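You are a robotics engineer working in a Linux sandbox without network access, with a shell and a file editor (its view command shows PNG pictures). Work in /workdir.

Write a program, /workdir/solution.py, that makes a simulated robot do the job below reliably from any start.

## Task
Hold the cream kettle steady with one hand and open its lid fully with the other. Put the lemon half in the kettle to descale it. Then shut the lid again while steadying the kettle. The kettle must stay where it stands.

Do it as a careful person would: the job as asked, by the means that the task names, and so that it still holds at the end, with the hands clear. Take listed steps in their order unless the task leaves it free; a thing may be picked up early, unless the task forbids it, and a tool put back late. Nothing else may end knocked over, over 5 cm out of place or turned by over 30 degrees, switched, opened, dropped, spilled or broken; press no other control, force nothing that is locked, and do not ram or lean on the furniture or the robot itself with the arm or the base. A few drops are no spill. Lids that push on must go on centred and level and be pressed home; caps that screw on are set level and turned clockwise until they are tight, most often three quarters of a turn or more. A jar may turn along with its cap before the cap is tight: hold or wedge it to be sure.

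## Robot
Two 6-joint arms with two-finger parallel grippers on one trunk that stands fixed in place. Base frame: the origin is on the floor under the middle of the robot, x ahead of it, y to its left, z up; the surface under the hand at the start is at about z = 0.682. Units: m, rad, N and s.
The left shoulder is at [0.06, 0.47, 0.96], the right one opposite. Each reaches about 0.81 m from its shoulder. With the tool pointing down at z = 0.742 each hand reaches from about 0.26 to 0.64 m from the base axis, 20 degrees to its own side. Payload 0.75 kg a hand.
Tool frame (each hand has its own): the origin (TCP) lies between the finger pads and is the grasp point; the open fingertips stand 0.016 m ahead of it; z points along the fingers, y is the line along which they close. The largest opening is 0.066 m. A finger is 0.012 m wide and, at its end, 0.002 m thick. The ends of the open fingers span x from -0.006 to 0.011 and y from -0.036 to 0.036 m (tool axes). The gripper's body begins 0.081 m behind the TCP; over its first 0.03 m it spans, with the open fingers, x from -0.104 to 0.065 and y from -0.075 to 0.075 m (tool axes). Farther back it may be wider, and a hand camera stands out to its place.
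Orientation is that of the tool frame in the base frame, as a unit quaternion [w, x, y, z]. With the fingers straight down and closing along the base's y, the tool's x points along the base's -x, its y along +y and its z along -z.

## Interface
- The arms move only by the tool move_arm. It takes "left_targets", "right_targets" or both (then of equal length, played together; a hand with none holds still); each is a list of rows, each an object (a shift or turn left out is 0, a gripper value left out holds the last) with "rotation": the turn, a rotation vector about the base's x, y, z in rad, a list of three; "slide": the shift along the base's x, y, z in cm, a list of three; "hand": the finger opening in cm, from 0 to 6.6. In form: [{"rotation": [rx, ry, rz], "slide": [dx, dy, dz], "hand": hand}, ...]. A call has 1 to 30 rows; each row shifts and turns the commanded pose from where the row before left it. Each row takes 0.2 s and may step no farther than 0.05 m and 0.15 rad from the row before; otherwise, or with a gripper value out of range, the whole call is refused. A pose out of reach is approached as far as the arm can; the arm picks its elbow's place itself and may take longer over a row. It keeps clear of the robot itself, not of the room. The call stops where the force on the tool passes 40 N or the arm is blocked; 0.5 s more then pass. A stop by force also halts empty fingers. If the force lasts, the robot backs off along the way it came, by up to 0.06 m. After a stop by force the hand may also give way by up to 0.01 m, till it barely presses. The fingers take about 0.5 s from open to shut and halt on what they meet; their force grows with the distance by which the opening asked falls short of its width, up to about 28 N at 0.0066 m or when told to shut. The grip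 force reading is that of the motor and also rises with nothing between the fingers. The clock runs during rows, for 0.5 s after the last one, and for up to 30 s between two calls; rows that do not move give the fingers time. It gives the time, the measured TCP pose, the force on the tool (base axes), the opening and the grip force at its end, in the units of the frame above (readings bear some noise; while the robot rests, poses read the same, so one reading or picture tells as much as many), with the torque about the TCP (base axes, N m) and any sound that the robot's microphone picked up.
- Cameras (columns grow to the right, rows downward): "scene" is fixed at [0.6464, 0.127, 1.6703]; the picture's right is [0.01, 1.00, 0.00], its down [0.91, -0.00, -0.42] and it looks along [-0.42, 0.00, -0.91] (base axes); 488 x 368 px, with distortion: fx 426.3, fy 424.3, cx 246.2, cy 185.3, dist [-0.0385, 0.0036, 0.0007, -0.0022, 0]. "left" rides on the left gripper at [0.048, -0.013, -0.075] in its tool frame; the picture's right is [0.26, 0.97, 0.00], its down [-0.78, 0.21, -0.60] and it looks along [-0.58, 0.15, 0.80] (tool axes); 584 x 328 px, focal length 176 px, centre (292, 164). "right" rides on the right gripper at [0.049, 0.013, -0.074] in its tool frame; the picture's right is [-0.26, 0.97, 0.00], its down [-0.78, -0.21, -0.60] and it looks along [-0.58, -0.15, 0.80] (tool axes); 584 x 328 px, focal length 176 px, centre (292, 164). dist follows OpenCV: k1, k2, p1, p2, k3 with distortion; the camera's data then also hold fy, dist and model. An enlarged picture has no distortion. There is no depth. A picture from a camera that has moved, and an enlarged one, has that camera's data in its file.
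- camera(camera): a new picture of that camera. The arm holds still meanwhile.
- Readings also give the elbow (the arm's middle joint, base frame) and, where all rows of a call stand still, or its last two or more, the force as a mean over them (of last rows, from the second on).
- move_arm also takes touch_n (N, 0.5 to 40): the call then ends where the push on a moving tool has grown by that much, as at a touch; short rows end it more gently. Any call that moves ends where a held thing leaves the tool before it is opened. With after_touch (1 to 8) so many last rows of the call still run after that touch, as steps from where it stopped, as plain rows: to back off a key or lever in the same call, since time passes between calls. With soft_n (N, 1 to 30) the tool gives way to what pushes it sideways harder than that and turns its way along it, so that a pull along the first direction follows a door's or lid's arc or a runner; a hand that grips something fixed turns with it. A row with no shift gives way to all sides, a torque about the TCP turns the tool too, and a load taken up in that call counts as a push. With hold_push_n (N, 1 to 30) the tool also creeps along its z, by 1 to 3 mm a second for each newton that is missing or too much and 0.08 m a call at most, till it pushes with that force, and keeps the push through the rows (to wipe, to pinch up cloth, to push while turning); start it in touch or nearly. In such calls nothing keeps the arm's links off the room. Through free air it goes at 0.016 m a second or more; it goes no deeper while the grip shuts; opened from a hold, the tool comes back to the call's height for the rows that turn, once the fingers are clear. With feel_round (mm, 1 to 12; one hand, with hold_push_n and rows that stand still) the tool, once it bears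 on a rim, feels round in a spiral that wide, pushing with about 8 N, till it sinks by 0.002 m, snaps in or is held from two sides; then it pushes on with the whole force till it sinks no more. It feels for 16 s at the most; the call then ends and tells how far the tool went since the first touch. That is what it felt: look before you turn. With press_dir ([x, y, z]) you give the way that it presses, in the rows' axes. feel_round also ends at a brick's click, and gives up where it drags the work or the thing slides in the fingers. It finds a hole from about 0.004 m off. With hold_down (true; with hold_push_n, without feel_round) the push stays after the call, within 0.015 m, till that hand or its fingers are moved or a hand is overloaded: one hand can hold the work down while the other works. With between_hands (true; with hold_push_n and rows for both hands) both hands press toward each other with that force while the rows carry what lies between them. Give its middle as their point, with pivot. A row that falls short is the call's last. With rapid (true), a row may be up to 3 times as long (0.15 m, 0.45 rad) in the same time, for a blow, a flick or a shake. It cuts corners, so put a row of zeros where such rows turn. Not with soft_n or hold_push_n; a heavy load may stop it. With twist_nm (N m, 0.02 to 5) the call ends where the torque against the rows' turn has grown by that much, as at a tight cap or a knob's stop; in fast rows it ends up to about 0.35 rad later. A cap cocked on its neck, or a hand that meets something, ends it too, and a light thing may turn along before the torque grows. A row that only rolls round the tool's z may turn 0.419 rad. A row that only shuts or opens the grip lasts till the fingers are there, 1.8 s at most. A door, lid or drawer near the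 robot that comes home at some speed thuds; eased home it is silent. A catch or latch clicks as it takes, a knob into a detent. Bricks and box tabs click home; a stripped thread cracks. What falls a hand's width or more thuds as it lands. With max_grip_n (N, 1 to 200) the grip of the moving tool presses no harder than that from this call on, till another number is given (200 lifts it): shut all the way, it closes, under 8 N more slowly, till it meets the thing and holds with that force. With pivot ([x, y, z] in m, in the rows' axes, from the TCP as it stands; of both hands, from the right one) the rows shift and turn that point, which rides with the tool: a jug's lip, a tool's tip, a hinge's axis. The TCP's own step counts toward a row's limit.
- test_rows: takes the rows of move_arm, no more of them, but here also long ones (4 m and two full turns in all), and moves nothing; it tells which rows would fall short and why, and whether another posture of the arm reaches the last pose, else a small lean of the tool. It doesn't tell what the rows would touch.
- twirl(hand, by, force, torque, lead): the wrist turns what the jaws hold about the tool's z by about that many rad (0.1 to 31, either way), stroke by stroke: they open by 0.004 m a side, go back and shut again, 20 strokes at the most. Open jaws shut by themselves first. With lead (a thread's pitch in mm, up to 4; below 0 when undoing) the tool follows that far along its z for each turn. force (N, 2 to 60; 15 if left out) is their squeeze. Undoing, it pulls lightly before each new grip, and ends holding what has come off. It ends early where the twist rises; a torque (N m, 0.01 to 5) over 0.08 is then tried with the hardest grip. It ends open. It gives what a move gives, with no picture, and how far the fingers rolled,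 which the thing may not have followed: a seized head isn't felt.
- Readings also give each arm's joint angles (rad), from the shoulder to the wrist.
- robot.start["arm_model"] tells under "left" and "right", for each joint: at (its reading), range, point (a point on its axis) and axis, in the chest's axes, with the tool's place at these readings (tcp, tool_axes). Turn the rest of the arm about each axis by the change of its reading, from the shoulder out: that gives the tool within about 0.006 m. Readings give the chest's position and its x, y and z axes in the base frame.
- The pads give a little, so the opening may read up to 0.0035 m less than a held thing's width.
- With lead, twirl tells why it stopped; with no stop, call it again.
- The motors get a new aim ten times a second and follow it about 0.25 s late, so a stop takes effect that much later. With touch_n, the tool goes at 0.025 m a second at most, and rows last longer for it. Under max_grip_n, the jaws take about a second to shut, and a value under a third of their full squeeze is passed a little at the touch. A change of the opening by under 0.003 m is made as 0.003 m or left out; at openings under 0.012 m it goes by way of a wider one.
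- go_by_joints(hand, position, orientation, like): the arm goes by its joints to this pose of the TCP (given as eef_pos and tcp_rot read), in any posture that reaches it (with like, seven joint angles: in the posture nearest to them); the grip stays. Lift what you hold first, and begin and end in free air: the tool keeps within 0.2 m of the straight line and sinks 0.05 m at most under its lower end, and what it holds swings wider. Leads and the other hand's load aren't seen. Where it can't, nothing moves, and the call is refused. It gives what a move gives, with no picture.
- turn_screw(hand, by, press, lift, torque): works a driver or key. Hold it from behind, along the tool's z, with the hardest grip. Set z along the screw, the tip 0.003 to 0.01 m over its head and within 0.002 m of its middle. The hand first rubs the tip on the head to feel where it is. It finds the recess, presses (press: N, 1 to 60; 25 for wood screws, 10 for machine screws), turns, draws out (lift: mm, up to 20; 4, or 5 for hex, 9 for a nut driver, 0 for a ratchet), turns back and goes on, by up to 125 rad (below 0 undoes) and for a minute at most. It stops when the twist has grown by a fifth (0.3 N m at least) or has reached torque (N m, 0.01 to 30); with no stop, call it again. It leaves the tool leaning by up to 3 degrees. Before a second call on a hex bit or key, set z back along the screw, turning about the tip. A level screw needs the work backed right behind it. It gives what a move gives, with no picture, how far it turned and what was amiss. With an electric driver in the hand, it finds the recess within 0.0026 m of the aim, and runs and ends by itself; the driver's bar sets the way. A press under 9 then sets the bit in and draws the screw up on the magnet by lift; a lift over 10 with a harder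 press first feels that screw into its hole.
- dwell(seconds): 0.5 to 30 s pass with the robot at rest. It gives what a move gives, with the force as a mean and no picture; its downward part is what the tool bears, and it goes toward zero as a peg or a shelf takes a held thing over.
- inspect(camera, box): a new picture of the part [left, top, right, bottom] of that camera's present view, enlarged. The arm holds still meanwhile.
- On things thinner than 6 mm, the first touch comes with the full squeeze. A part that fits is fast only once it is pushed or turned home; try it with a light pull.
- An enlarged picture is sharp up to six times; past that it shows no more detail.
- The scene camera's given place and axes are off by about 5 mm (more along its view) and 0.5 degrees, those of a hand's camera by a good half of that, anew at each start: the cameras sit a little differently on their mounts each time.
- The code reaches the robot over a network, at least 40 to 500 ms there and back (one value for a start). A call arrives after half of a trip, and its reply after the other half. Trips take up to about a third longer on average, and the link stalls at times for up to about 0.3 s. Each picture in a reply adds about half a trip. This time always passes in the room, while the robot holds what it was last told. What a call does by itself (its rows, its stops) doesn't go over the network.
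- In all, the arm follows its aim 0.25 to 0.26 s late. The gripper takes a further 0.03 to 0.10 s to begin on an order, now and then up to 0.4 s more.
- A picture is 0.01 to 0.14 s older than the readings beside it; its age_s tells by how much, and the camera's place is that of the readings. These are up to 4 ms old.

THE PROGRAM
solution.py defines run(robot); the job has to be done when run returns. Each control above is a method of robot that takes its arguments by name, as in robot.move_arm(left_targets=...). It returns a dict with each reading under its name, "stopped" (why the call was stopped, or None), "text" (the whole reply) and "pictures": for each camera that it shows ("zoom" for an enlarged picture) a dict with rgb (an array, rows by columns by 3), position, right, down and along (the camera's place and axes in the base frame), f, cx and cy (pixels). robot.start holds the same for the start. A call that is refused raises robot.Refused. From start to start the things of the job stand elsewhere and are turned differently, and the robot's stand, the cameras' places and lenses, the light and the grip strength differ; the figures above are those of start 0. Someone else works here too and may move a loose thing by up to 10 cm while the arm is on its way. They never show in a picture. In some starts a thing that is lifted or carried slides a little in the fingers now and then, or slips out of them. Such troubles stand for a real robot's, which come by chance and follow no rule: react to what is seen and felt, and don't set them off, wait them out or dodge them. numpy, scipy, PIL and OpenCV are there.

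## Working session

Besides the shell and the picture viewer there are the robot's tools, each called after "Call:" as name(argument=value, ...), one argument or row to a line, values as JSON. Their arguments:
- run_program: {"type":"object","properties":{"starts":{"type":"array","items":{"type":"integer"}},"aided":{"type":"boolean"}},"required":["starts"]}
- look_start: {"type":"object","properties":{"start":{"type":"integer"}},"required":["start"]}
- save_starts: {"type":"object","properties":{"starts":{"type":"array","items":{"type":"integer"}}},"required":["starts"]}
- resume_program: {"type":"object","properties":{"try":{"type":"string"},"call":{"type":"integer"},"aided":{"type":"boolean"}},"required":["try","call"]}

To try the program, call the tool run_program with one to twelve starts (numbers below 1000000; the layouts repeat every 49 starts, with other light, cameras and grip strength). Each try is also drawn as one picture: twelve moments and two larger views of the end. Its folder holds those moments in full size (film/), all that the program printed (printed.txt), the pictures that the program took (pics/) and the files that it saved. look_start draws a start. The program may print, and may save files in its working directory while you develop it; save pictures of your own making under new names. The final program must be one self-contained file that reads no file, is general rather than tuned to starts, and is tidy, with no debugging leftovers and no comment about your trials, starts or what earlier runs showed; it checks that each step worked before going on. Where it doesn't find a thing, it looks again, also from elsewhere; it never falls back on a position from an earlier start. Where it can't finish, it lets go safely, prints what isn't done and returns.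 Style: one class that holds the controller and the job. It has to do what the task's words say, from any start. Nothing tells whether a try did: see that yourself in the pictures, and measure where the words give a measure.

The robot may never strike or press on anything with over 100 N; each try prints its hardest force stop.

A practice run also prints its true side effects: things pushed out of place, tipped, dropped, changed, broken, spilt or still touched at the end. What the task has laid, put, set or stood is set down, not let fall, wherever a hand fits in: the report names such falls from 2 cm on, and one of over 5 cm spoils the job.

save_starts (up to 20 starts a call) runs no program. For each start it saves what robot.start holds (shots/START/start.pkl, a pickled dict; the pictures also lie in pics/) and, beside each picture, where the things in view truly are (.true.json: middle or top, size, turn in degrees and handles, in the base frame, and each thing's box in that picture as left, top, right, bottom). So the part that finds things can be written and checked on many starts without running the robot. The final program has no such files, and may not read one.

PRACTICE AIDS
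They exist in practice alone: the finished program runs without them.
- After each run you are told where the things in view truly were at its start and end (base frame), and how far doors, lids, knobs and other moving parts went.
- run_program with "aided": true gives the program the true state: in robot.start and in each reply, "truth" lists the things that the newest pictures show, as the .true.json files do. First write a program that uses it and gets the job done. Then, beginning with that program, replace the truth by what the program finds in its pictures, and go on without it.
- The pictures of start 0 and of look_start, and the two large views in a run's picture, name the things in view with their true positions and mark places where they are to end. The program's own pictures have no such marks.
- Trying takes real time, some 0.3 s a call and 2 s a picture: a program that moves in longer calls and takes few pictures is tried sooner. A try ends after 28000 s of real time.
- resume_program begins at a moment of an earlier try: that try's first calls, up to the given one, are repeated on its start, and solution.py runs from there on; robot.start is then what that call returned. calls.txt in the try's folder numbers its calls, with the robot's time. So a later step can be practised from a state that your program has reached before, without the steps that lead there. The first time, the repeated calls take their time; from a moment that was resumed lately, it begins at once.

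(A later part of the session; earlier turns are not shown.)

Call:
run_program(
  starts=[30],
  aided=true,
)

```text
start 30: the program ran to its end; ended at 53 s after 86 calls; force stops 1, the hardest at 40 N; side effects: kettle is still touched; picture: runs/010_start30/film.png
truly, at the start (base frame, m): kettle middle [0.35, 0.117, 0.78], turned 97.0 degrees; kettle lid middle [0.353, 0.089, 0.881], turned to -0.0 degrees (shut 0.0, open 82.0); lemon half middle [0.341, -0.104, 0.695], turned -149.0 degrees; lid middle [0.52, 0.315, 0.777], turned -81.0 degrees; kettle switch middle [0.443, 0.153, 0.704], turned to -0.0 degrees (shut 0.0, open 14.0); apricot jam jar middle [0.52, 0.315, 0.731], turned -81.0 degrees
truly, at the end (base frame, m): kettle middle [0.351, 0.12, 0.78], turned 97.0 degrees; kettle lid middle [0.354, 0.092, 0.881], turned to -0.0 degrees (shut 0.0, open 82.0); lemon half middle [0.341, -0.104, 0.695], turned -149.0 degrees; kettle switch middle [0.444, 0.155, 0.704], turned to 0.0 degrees (shut 0.0, open 14.0); lid middle [0.52, 0.315, 0.777], turned -81.0 degrees; apricot jam jar middle [0.52, 0.315, 0.731], turned -81.0 degrees; lid middle [0.63, 0.36, 0.777], turned -76.0 degrees; strawberry jam jar middle [0.63, 0.36, 0.731], turned -76.0 degrees; slice of bread middle [0.449, 0.51, 0.694]; bread tray middle [0.45, 0.58, 0.704], turned -90.0 degrees; toaster browning dial middle [0.573, 0.54, 0.751], turned to 90.0 degrees (shut 0.0, open 180.0)
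truly, parts that move: kettle lid turns from 0 (shut) to 82 (open) degrees: -0 at the start, -0 to 0.2 on the way, -0 at the end; kettle switch turns from 0 (shut) to 14 (open) degrees: -0 at the start, -0 to -0 on the way, 0 at the end; toaster browning dial turns from 0 (shut) to 180 (open) degrees: 90 at the start, 90 to 90 on the way, 90 at the end
.0223 28.3 stop None
8 [-10.7, -19.8, -2.1] (0.1, ([0.35, 0.117, 0.78], 96.0, 0)) []
5 [-13.5, -24.8, -3.4] (0.1, ([0.351, 0.118, 0.78], 97.0, 0)) []
5 [-13.5, -28.6, -5.2] (0.2, ([0.351, 0.119, 0.781], 97.0, 1)) []
(-0.0, ([0.35, 0.118, 0.78], 96.0, 0))
see right 0.5 [1.6 2.1 0.5] [-5.9  3.6  8.9]
see right 0.46 [ 0.2 -0.3  0.8] [-0.5 -0.7 -6.3]
above [-67, 0, 205] [-8.8, -12.9, 3.6] (-0.0, ([0.35, 0.118, 0.78], 96.0, 0)) []
down [-65, -1, 202] [-4.4, -8.5, 4.0] (-0.0, ([0.35, 0.118, 0.78], 96.0, 0)) []
down [-65, -2, 198] [-4.0, -6.4, 4.7] (-0.0, ([0.35, 0.118, 0.78], 96.0, 0)) []
down [-64, -3, 197] [-5.8, -7.4, 8.2] (-0.0, ([0.35, 0.118, 0.78], 96.0, 0)) []
in [-60, -4, 197] [-9.0, -15.7, 7.2] (-0.0, ([0.35, 0.118, 0.78], 96.0, 0)) []
in [-58, -6, 198] [-14.4, -29.3, 11.4] (-0.0, ([0.351, 0.118, 0.78], 97.0, 0)) []
in [-54, -12, 201] [-13.1, -33.7, 14.0] (-0.0, ([0.353, 0.121, 0.781], 98.0, 2)) []
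STOPPED stopped in row 1 (right hand): the force on the tool passed its limit at 40 N (the readings are from after the stop); the commanded pose is now the measured one
in [-51, -17, 203] [3.1, 2.2, 1.3] (-0.0, ([0.355, 0.122, 0.782], 99.0, 3)) ['stops so far: 1, the hardest at 40 N']
in [-51, -17, 203] [-9.9, -20.6, 2.3] (-0.0, ([0.355, 0.122, 0.782], 99.0, 3)) ['stops so far: 1, the hardest at 40 N']
up [-44, -14, 208] [-3.1, -7.0, -3.9] (-0.0, ([0.351, 0.12, 0.78], 97.0, 0)) ['stops so far: 1, the hardest at 40 N']
15 [-37, -14, 224] [1.3, -1.1, -8.2] (-0.0, ([0.351, 0.12, 0.78], 97.0, 0)) ['stops so far: 1, the hardest at 40 N']
15 [-24, -16, 247] [-0.3, -1.6, -9.8] (-0.0, ([0.351, 0.12, 0.78], 97.0, 0)) ['stops so far: 1, the hardest at 40 N']
15 [-5, -17, 277] [-6.1, -7.5, -5.0] (-0.0, ([0.351, 0.12, 0.78], 97.0, 0)) ['stops so far: 1, the hardest at 40 N']
15 [19, -17, 308] [-11.1, -17.1, -1.8] (-0.0, ([0.351, 0.12, 0.78], 97.0, 0)) ['stops so far: 1, the hardest at 40 N']
8 [34, -17, 311] [-12.9, -18.4, -2.9] (-0.0, ([0.351, 0.12, 0.78], 97.0, 0)) ['stops so far: 1, the hardest at 40 N']
5 [42, -17, 315] [-12.1, -19.1, -2.1] (-0.0, ([0.351, 0.12, 0.78], 97.0, 0)) ['stops so far: 1, the hardest at 40 N']
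5 [51, -18, 316] [-12.8, -20.2, -3.5] (-0.0, ([0.351, 0.12, 0.78], 97.0, 0)) ['stops so far: 1, the hardest at 40 N']
5 [61, -18, 315] [-13.3, -21.9, -3.4] (-0.0, ([0.351, 0.12, 0.78], 97.0, 0)) ['stops so far: 1, the hardest at 40 N']
back [7, -17, 297] [14.5, 19.4, -0.1] (-0.0, ([0.351, 0.12, 0.78], 97.0, 0)) ['stops so far: 1, the hardest at 40 N']
```

```bash
cd /workdir; ls; ls dev runs; wc -l dev/*.py solution.py
```

```text
dev
pics
runs
shots
solution.py
start0
dev:
__pycache__
errm.py
fitall.py
fits.pkl
ims.pkl
kin.py
lib.py
list.py
m1.png
m2.png
mont.py
ov.py
rect.py
rect2.py
shape.pkl
shape.py
tau.py
vis.py

runs:
004_start0
005_start36
006_start11
006_start24
006_start29
007_start29
008_start18
009_start24
009_start26
010_start30
   28 dev/errm.py
   21 dev/fitall.py
   40 dev/kin.py
   70 dev/lib.py
   14 dev/list.py
   14 dev/mont.py
   18 dev/ov.py
   22 dev/rect.py
   18 dev/rect2.py
   28 dev/shape.py
    9 dev/tau.py
  159 dev/vis.py
   39 solution.py
  480 total
```

```bash
cd /workdir; cat dev/kin.py; cat dev/lib.py; cat dev/vis.py
```

```text
import numpy as np
from scipy.spatial.transform import Rotation as Rot
SH={'left':np.array([0.06,0.47,0.96]),'right':np.array([0.06,-0.47,0.96])}
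SG={'left':-1,'right':1}
def Rz(a): c,s=np.cos(a),np.sin(a); return np.array([[c,-s,0],[s,c,0],[0,0,1.]])
def Ry(a): c,s=np.cos(a),np.sin(a); return np.array([[c,0,s],[0,1,0],[-s,0,c]])
LO=np.array([-3.05433,-1.81514,0,0.03491,-3.05433,-1.8326,-3.05433]);HI=np.array([3.05433,1.22173,0,3.10669,3.05433,2.19911,3.05433])
def fk(h,q):
    s=SG[h];R=Rz(s*q[0])@Ry(q[1]);e=SH[h]+R@[0.06,0,0.3]
    R=R@Ry(q[3]);w=e+R@[0,0,0.3]
    R=R@Rz(s*q[4])@Ry(q[5])@Rz(s*q[6])
    return w+R@[0,0,0.2],R,e,w
def ik(h,p,R):
    s=SG[h];w=p-0.2*R[:,2]-SH[h];r=np.hypot(w[0],w[1]);d=np.hypot(r,w[2]);L=np.hypot(.06,.3);o=np.arctan2(.06,.3)
    c=(d*d-L*L-.09)/(2*L*.3)
    if abs(c)>1: return []
    b=np.arccos(c);a=np.arctan2(r,w[2])-np.arctan2(.3*np.sin(b),L+.3*np.cos(b))
    q1=np.arctan2(w[1],w[0]);q2=a-o;q4=b+o
    M=(Rz(q1)@Ry(q2+q4)).T@R
    out=[]
    for sg in(1,-1):
        q6=sg*np.arccos(np.clip(M[2,2],-1,1))
        q5=np.arctan2(sg*M[1,2],sg*M[0,2]);q7=np.arctan2(sg*M[2,1],-sg*M[2,0])
        q=np.array([s*q1,q2,0,q4,s*q5,q6,s*q7])
        if (q>=LO-1e-9).all() and (q<=HI+1e-9).all(): out.append(q)
    return out
def qR(q): return Rot.from_quat([q[1],q[2],q[3],q[0]]).as_matrix()
def Rq(R): x=Rot.from_matrix(R).as_quat(); return [float(x[3]),float(x[0]),float(x[1]),float(x[2])]
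if __name__=='__main__':
    import pickle
    for s in range(0,49,8):
        st=pickle.load(open(f'shots/{s}/start.pkl','rb'))
        for h in SH:
            q=np.array(st['arm_model'][h]['at']);p,R,e,w=fk(h,q)
            print(s,h,np.round(p-st[h+'_eef_pos'],4),np.round(np.degrees(Rot.from_matrix(R@qR(st[h+'_tcp_rot']).T).as_rotvec()),2),np.round(ik(h,p,R)[0]-q,4))
def JJ(h,q):
    q=np.array(q,float);p,R,_,_=fk(h,q);o=[]
    for j in(0,1,3,4,5,6):
        d=np.zeros(7);d[j]=1e-6;p2,R2,_,_=fk(h,q+d);o.append(np.r_[Rot.from_matrix(R2@R.T).as_rotvec(),p2-p]/1e-6)
    return np.array(o).T
import numpy as np, pickle, sys
from scipy.spatial.transform import Rotation as Rot
from kin import *
def unit(v): v=np.array(v,float); return v/np.linalg.norm(v)
def frame(z,x):
    z=unit(z);x=np.array(x,float);x=unit(x-z*(x@z));return np.c_[x,np.cross(z,x),z]
def proj(pic,P):
    P=np.atleast_2d(P)-pic['position'];x=P@pic['right'];y=P@pic['down'];z=P@pic['along'];x=x/z;y=y/z
    if 'dist' in pic:
        k1,k2,p1,p2,k3=pic['dist'];r=x*x+y*y;g=1+k1*r+k2*r*r+k3*r**3
        x,y=x*g+2*p1*x*y+p2*(r+2*x*x),y*g+p1*(r+2*y*y)+2*p2*x*y
    return np.c_[pic['cx']+pic['f']*x,pic['cy']+pic.get('fy',pic['f'])*y]
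def ktruth(truth):
    th={t['name']:t for t in truth};k=th['kettle']
    yaw=np.radians(k['yaw']);u=np.array([np.cos(yaw),np.sin(yaw),0])
    A=np.array(k['centre'])-0.0315*u;A[2]=k['foot_top_z'][0]
    return A,yaw
class Bot:
    def __init__(s,robot): s.r=robot;s.last=robot.start;s.log=[]
    def pose(s,h): return np.array(s.last[h+'_eef_pos']),qR(s.last[h+'_tcp_rot'])
    def keep(s,r):
        if 'left_eef_pos' in r: s.last=r
        return r
    def joints(s,h,p,R,like=None):
        kw={} if like is None else {'like':list(map(float,like))}
        return s.keep(s.r.go_by_joints(hand=h,position=list(map(float,p)),orientation=Rq(R),**kw))
    def rows(s,h,rows,**kw):
        for i in range(0,len(rows),30):
            r=s.keep(s.r.move_arm(**{h+'_targets':rows[i:i+30]},**kw))
            if r['stopped']: print('STOPPED',r['stopped']);break
        return r
    def line(s,h,p,R,step=0.03,rstep=0.12,hand=None,**kw):
        p0,R0=s.pose(h);d=p-p0;w=Rot.from_matrix(R@R0.T).as_rotvec()
        n=int(max(1,np.ceil(np.linalg.norm(d)/step),np.ceil(np.linalg.norm(w)/rstep)))
        row={'slide':list(map(float,d*100/n)),'rotation':list(map(float,w/n))}
        if hand is not None: row['hand']=hand
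        return s.rows(h,[row]*n,**kw)
    def shot(s,cam,box=None,tag=None):
        r=s.r.camera(camera=cam) if box is None else s.r.inspect(camera=cam,box=[int(b) for b in box])
        pic=r['pictures'][cam if box is None else 'zoom']
        s.log.append(dict(cam=cam,tag=tag,pic=pic,truth=r.get('truth'),state={k:v for k,v in s.last.items() if k not in('pictures','text','truth','arm_model')}))
        s.truth=r.get('truth')
        return pic
    def around(s,cam,pic,P,tag=None,m=4):
        uv=proj(pic,P);H,W=pic['rgb'].shape[:2]
        b=[max(0,uv[:,0].min()-m),max(0,uv[:,1].min()-m),min(W,uv[:,0].max()+m),min(H,uv[:,1].max()+m)]
        return s.shot(cam,b,tag)
    def save(s): pickle.dump(s.log,open('log.pkl','wb'))
    def show(s,h,t=''):
        L=s.last;print(t,h,L[h+'_eef_pos'],'F',L[h+'_ft_force'],'T',L[h+'_wrist_torque'],'gap',L[h+'_finger_gap'],L[h+'_grasp_force'],'stop',L['stopped'])
def lidnow(b):
    b.shot('scene');th={t['name']:t for t in b.truth}
    return (th['kettle lid']['now'] if 'kettle lid' in th else None),(th['kettle']['centre'],th['kettle']['yaw'],th['kettle']['tilt']) if 'kettle' in th else None
def see(b,h,K,A,ang=0,sa=1e-5):
    import vis,cv2
    M=vis.Model(pickle.load(open('/workdir/dev/shape.pkl','rb')))
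    pic=b.shot(h,tag='fit');p,R=b.pose(h);hid=vis.finger_mask(pic,p,R,b.last[h+'_finger_gap'])
    K2,A2,ang,s,x=vis.fit(M,pic,K,A,ang,p,np.array([.05,.05,.05,.012,.012,.012,sa]),hid)
    cv2.imwrite(f'fit{len(b.log):02d}.png',vis.draw(M,pic,K2,A2,ang,hid,f'{s:.2f}'))
    print('see',h,round(s,2),np.round(np.degrees(x[:3]),1),np.round(x[3:6]*1000,1))
    return K2,A2
def goto(b,h,p,R,n=3,tol=.001,**kw):
    for i in range(n):
        b.line(h,p,R,**kw)
        if np.linalg.norm(b.pose(h)[0]-p)<tol or b.last['stopped']: break
def arc(b,h,c,ax,ang,n,turn=1.0,pt=None,**kw):
    p=b.pose(h)[0] if pt is None else pt;rows=[]
    for i in range(n):
        q=c+Rot.from_rotvec(ax*ang/n).apply(p-c);rows.append({'slide':list(map(float,(q-p)*100)),'rotation':list(map(float,ax*ang/n*turn))});p=q
    return b.rows(h,rows,**kw)
import numpy as np, cv2
from scipy.spatial.transform import Rotation as Rot
from scipy.interpolate import CubicSpline
from lib import proj,unit
from kin import Rz,Ry
def rings(prof,u=0.0,n=48):
    a=np.linspace(0,2*np.pi,n,endpoint=False)
    return np.vstack([np.c_[u+r*np.cos(a),r*np.sin(a),np.full(n,z)] for r,z in prof])
S0=dict(b0=.077,b1=.075,b2=.069,b3=.059,zf=.012,lr=.058,lz=.200,lt=.209,cut=-.047,kr=.012,kz=.224,kh=.0055,ku=-.0125,hr=.012,
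 h0z=.172,h1u=.100,h1z=.174,h2u=.120,h2z=.165,h3u=.128,h3z=.14,h4u=.127,h4z=.09,h5u=.120,h5z=.06,h6u=.10,h6z=.047,h7z=.044,rr=.059,rz=.191,sp=.02,sw=.45,se=1.5)
PIV=np.array([.0615,0,.199])
class Model:
    def __init__(s,S):
        s.S=S;g=type('g',(),S)
        s.bz=[g.zf,.05,.11,g.rz];s.br=[g.b0,g.b1,g.b2,g.b3]
        zz=np.linspace(g.zf,g.rz,8);s.body=rings(zip(np.interp(zz,s.bz,s.br),zz))
        d=g.lt-g.lz
        s.lid=rings([(g.lr,.197),(g.lr,g.lz),(g.lr*.94,g.lz+d*.4),(g.lr*.75,g.lz+d*.7),(g.lr*.4,g.lz+d*.93)]);s.lid[:,0]=np.maximum(s.lid[:,0],g.cut)
        s.rim=rings([(g.rr,g.rz),(g.rr,.196)])
        a=np.linspace(-.9,.9,41);r=g.rr+g.sp*np.exp(-np.abs(a/g.sw)**g.se);s.spout=np.c_[-r*np.cos(a),r*np.sin(a),0*a+.1945]
        a=np.linspace(-np.pi/2,np.pi/2,7)
        s.cap=rings(zip(g.kr-g.kh+g.kh*np.cos(a),g.kz+g.kh*np.sin(a)),g.ku,24)
        c=np.array([[.055,g.h0z],[g.h1u,g.h1z],[g.h2u,g.h2z],[g.h3u,g.h3z],[g.h4u,g.h4z],[g.h5u,g.h5z],[g.h6u,g.h6z],[.07,g.h7z]])
        t=np.r_[0,np.cumsum([.045,.022,.026,.05,.031,.024,.03])];sp=CubicSpline(t,c,bc_type='natural');tt=np.linspace(0,t[-1],56)
        h=sp(tt);s.h=np.c_[h[:,0],0*tt,h[:,1]];h=sp(tt,1);s.ht=np.c_[h[:,0],0*tt,h[:,1]]
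    def inside(s,P,ang):
        r=np.hypot(P[...,0],P[...,1]);z=P[...,2]
        body=(r<np.interp(z,s.bz,s.br)-.001)&(z>0)&(z<.196)
        Q=(P-PIV)@Ry(ang)+PIV
        lid=(np.hypot(Q[...,0],Q[...,1])<s.S['lr']-.002)&(Q[...,2]>.196)&(Q[...,2]<.203)
        return body|lid
def hull_pts(uv,P,step):
    i=cv2.convexHull(uv.astype(np.float32),returnPoints=False)[:,0];i=np.r_[i,i[0]]
    L=np.r_[0,np.cumsum(np.linalg.norm(np.diff(uv[i],axis=0),axis=1))]
    t=np.linspace(0,L[-1],max(12,int(L[-1]/step)),endpoint=False)
    k=np.clip(np.searchsorted(L,t,side='right')-1,0,len(i)-2);w=((t-L[k])/np.maximum(L[k+1]-L[k],1e-9))[:,None]
    q=uv[i[k]]*(1-w)+uv[i[k+1]]*w;d=np.roll(q,-1,0)-np.roll(q,1,0);n=np.c_[d[:,1],-d[:,0]];n/=np.linalg.norm(n,axis=1)[:,None]
    if np.sum(n*(q-q.mean(0)))<0:n=-n
    return (i[k],i[k+1],w),n
def ev(P,ix): return P[ix[0]]*(1-ix[2])+P[ix[1]]*ix[2]

def finger_cloud(gap):
    out=[]
    for s in(1,-1):
        out.append(np.array([[x*w,s*(gap/2+y),z] for z,w,ys in((.016,.008,(-.001,.004)),(-.045,.031,(0,.029)),(-.06,.031,(0,.029))) for x in(1,-1) for y in ys]))
    return out
def finger_mask(pic,p,R,gap):
    m=np.zeros(pic['rgb'].shape[:2],np.uint8)
    for c in finger_cloud(gap):
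        uv=np.clip(proj(pic,p+c@R.T),-5000,5000);cv2.fillConvexPoly(m,cv2.convexHull(uv.astype(np.int32)),1)
    k=int(pic['f']*.035)*2+1
    return cv2.dilate(m,np.ones((k,k),np.uint8))>0
def clouds(M): return dict(body=M.body,lid=M.lid,cap=M.cap,rim=M.rim)
def outline(M,pic,R,t,ang,hidden=None,step=None,spec=False):
    cam=R.T@(pic['position']-t);Rl=Ry(ang);lidp=lambda P:(P-PIV)@Rl.T+PIV
    pr=lambda P:proj(pic,P@R.T+t)
    step=step or max(3,pic['f']*.005/np.linalg.norm(cam-[0,0,.19]))
    H,W=pic['rgb'].shape[:2];dark=np.zeros((H,W),np.uint8);items=[]
    for name,P in clouds(M).items():
        Q=lidp(P) if name in('lid','cap') else P
        ok=np.where((Q@R.T+t-pic['position'])@pic['along']>.015)[0]
        if len(ok)<10: continue
        uv=pr(Q[ok]);ix,n=hull_pts(uv,P,step*(.6 if name=='cap' else 1));ix=(ok[ix[0]],ok[ix[1]],ix[2]);X=ev(P,ix)
        if name in('lid','cap'): cv2.fillConvexPoly(dark,cv2.convexHull(np.round(uv-.5).astype(np.int32)),1)
        keep={'body':X[:,2]<.175,'lid':X[:,0]>M.S['cut']+.002,'cap':X[:,0]<1,'rim':(X[:,0]>-.025)&((X[:,2]<M.S['rz']+.001)|(ang>.3))}[name]
        items.append((name,tuple(i[keep] for i in ix),X[keep],n[keep]))
    side=np.cross(M.ht,M.h-cam);side/=np.linalg.norm(side,axis=1)[:,None];ok=(M.h@R.T+t-pic['position'])@pic['along']>.03
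    c=pr(M.h);k=np.where(ok)[0]
    for sg in(1,-1):
        X=M.h+sg*M.S['hr']*side;n=pr(X)-c;rad=np.linalg.norm(n,axis=1);tg=pr(X+M.ht*.001)-pr(X);m=np.c_[tg[:,1],-tg[:,0]];m*=np.sign((m*n).sum(1))[:,None];m/=np.linalg.norm(m,axis=1)[:,None]+1e-12
        items.append(('handle',(k,sg*side[k]),X[k],m[k]))
    q=pr(M.spout);tg=np.gradient(q,axis=0);m=np.c_[tg[:,1],-tg[:,0]];m/=np.linalg.norm(m,axis=1)[:,None];m*=np.sign(((pr(M.spout*[1.05,1.05,1])-q)*m).sum(1))[:,None]
    ks=np.where((M.spout@R.T+t-pic['position'])@pic['along']>.03)[0];items.append(('spout',(ks,),M.spout[ks],m[ks]))
    vis=~occl(M,M.h,cam,ang)
    for i in k:
        if vis[i] and abs(c[i]).max()<3000: cv2.circle(dark,(int(c[i,0]*16-8),int(c[i,1]*16-8)),int(rad[i]*16),1,-1,shift=4)
    out=[]
    for name,ix,X,n in items:
        if not len(X): continue
        onlid=name in('lid','cap');Q=lidp(X) if onlid else X;uv=pr(Q)
        o=(uv+n*2.5).astype(int);keep=(o[:,0]>3)&(o[:,0]<W-4)&(o[:,1]>3)&(o[:,1]<H-4);o[~keep]=0
        if name!='body' and name!='cap': keep&=dark[o[:,1],o[:,0]]==0
        if hidden is not None: keep&=~hidden[o[:,1],o[:,0]]
        keep&=~occl(M,Q,cam,ang)
        kind=np.full(len(X),{'body':1,'lid':0,'handle':0,'rim':3,'cap':0,'spout':3}[name])
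        if name=='cap': kind[dark[o[:,1],o[:,0]]>0]=3
        if name=='body': kind[X[:,2]<M.S['zf']+.001]=2
        out.append((name,tuple(i[keep] for i in ix),X[keep],n[keep],kind[keep],np.full(keep.sum(),onlid)))
    if spec: return out
    return [np.concatenate([o[k] for o in out]) for k in(2,3,4,5)]
def occl(M,P,cam,ang):
    d=cam-P;d/=np.linalg.norm(d,axis=1)[:,None]
    s=np.r_[np.arange(.002,.03,.004),np.arange(.03,.22,.008)]
    far=np.linalg.norm(cam-P,axis=1)[:,None]>s
    return (M.inside(P[:,None]+d[:,None]*s[:,None],ang)&far).any(1)
def gradients(pic,blur=1.0):
    im=np.log(cv2.GaussianBlur(pic['rgb'].astype(np.float32),(0,0),blur)+12)
    ch=np.dstack([im.mean(2),1.5*((im[...,0]+im[...,1])/2-im[...,2])])
    return np.dstack([cv2.Sobel(ch,cv2.CV_32F,1,0,scale=1/8),cv2.Sobel(ch,cv2.CV_32F,0,1,scale=1/8)])
def response(G,uv,n,kind,m0=.03):
    g=cv2.remap(G,(uv[...,0]-.5).astype(np.float32),(uv[...,1]-.5).astype(np.float32),cv2.INTER_LINEAR,borderValue=0)
    nx,ny=n[:,0,None],n[:,1,None];k=kind[:,None]
    a=g[...,0]*nx+g[...,2]*ny;b=g[...,1]*nx+g[...,3]*ny;cross=np.abs(g[...,0]*ny-g[...,2]*nx)
    e=np.where(k==0,np.maximum(a,-.3*a),np.where(k==1,np.maximum(-a,.7*a)+np.maximum(-b,0),np.where(k==2,np.maximum(-a,0),np.abs(a))))
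    e=np.maximum(e-1.5*cross,0)
    return e/(e+m0),e
def place(x,X,onlid,R,t,ang,c0):
    Q=np.where(onlid[:,None],(X-PIV)@Ry(ang+x[6]).T+PIV,X)
    return (Q@R.T+t-c0)@Rot.from_rotvec(x[:3]).as_matrix().T+c0+x[3:6]
def pose_of(x,R,t,ang,c0):
    D=Rot.from_rotvec(x[:3]).as_matrix();return D@R,D@(t-c0)+c0+x[3:6],ang+x[6]
def jac(pic,x,X,onlid,n,R,t,ang,c0):
    uv=proj(pic,place(x,X,onlid,R,t,ang,c0))
    return uv,np.stack([((proj(pic,place(x+1e-5*e,X,onlid,R,t,ang,c0))-uv)*n).sum(1)/1e-5 for e in np.eye(7)],1)
def match(G,uv,n,kind,sig):
    s=np.arange(-np.ceil(2.5*sig)-1,np.ceil(2.5*sig)+1.1,.5)
    r,e=response(G,uv[:,None]+n[:,None]*s[:,None],n,kind)
    peak=np.zeros_like(r,bool);peak[:,1:-1]=(e[:,1:-1]>=e[:,:-2])&(e[:,1:-1]>e[:,2:])
    w=r*r*peak*np.exp(-s*s/2/sig**2);j=np.clip(w.argmax(1),1,len(s)-2);i=np.arange(len(j))
    den=e[i,j-1]-2*e[i,j]+e[i,j+1];sub=np.where(den<-1e-9,.25*(e[i,j-1]-e[i,j+1])/np.minimum(den,-1e-9),0)
    return s[j]+np.clip(sub,-.3,.3),w[i,j]
def refine(M,pic,G,x,R,t,ang,c0,prior,hidden,sched):
    x=x.copy()
    for k,sig in enumerate(sched):
        X,n,kind,onlid=outline(M,pic,*pose_of(x,R,t,ang,c0),hidden)
        if len(X)<15: return x,0,0
        for _ in range(2):
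            uv,J=jac(pic,x,X,onlid,n,R,t,ang,c0);d,w=match(G,uv,n,kind,sig);ww=w/(sig*1.5)**2
            Hs=J.T@(J*ww[:,None])+np.diag(1/prior**2)
            x+=np.linalg.solve(Hs,J.T@(ww*d)-x/prior**2)
    return x,w.mean(),len(w)
def fit(M,pic,R,t,ang,c0,prior,hidden=None,reach=.035,top=5):
    G=gradients(pic);X,n,kind,onlid=outline(M,pic,R,t,ang,None);x0=np.zeros(7)
    if len(X)<15: return R,t,ang,0,x0
    uv=proj(pic,place(x0,X,onlid,R,t,ang,c0));mid=place(x0,X,onlid,R,t,ang,c0).mean(0);depth=(mid-pic['position'])@pic['along']
    px=pic['f']/depth;span=reach*px;st=max(2,span/14);Gb=gradients(pic,st*.7)*(st*.7)**.5
    if hidden is not None: Gb[hidden]=0
    a=np.arange(-span,span+.1,st);D=np.stack(np.meshgrid(a,a),-1).reshape(-1,2);m=uv.mean(0);c=[]
    for roll in(-1,0,1):
      for sc in(-1,0,1):
        q=m+(uv-m)@Rz(roll*min(.08,prior[:3].max()))[:2,:2].T*(1+sc*.012/depth)
        S=(response(Gb,q[:,None]+D,n,kind)[0]**2).mean(0)*np.exp(-(D**2).sum(1)/span**2*.15)
        for j in np.argsort(-S)[:12]: c.append((S[j],q+D[j]))
    c.sort(key=lambda e:-e[0]);picks=[]
    for s,q in c:
        if all(np.abs(q-p).mean()>1.2*st for p in picks): picks.append(q)
        if len(picks)==top: break
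    best=None;_,J=jac(pic,x0,X,onlid,n,R,t,ang,c0)
    for q in picks:
        x=np.linalg.solve(J.T@J/25+np.diag(1/prior**2),J.T@((q-uv)*n).sum(1)/25)
        x,s,N=refine(M,pic,G,x,R,t,ang,c0,prior,hidden,(st*1.5,st,2,1.5,1.2))
        v=s*np.exp(-.004*np.sum((x/prior)**2))
        if best is None or v>best[0]: best=(v,x,s)
    return (*pose_of(best[1],R,t,ang,c0),best[2],best[1])
def draw(M,pic,R,t,ang,hidden=None,txt=''):
    im=(255*(pic['rgb'][:,:,::-1]/255.)**.7).astype(np.uint8).copy()
    X,n,kind,onlid=outline(M,pic,R,t,ang,hidden);uv=proj(pic,place(np.zeros(7),X,onlid,R,t,ang,t))
    for u,k in zip(uv,kind): cv2.circle(im,(int(u[0]*16-8),int(u[1]*16-8)),10,[(0,0,255),(255,0,0),(0,200,0),(0,255,255)][k],-1,shift=4)
    cv2.putText(im,txt,(3,im.shape[0]-6),0,.45,(0,255,255));return im
```

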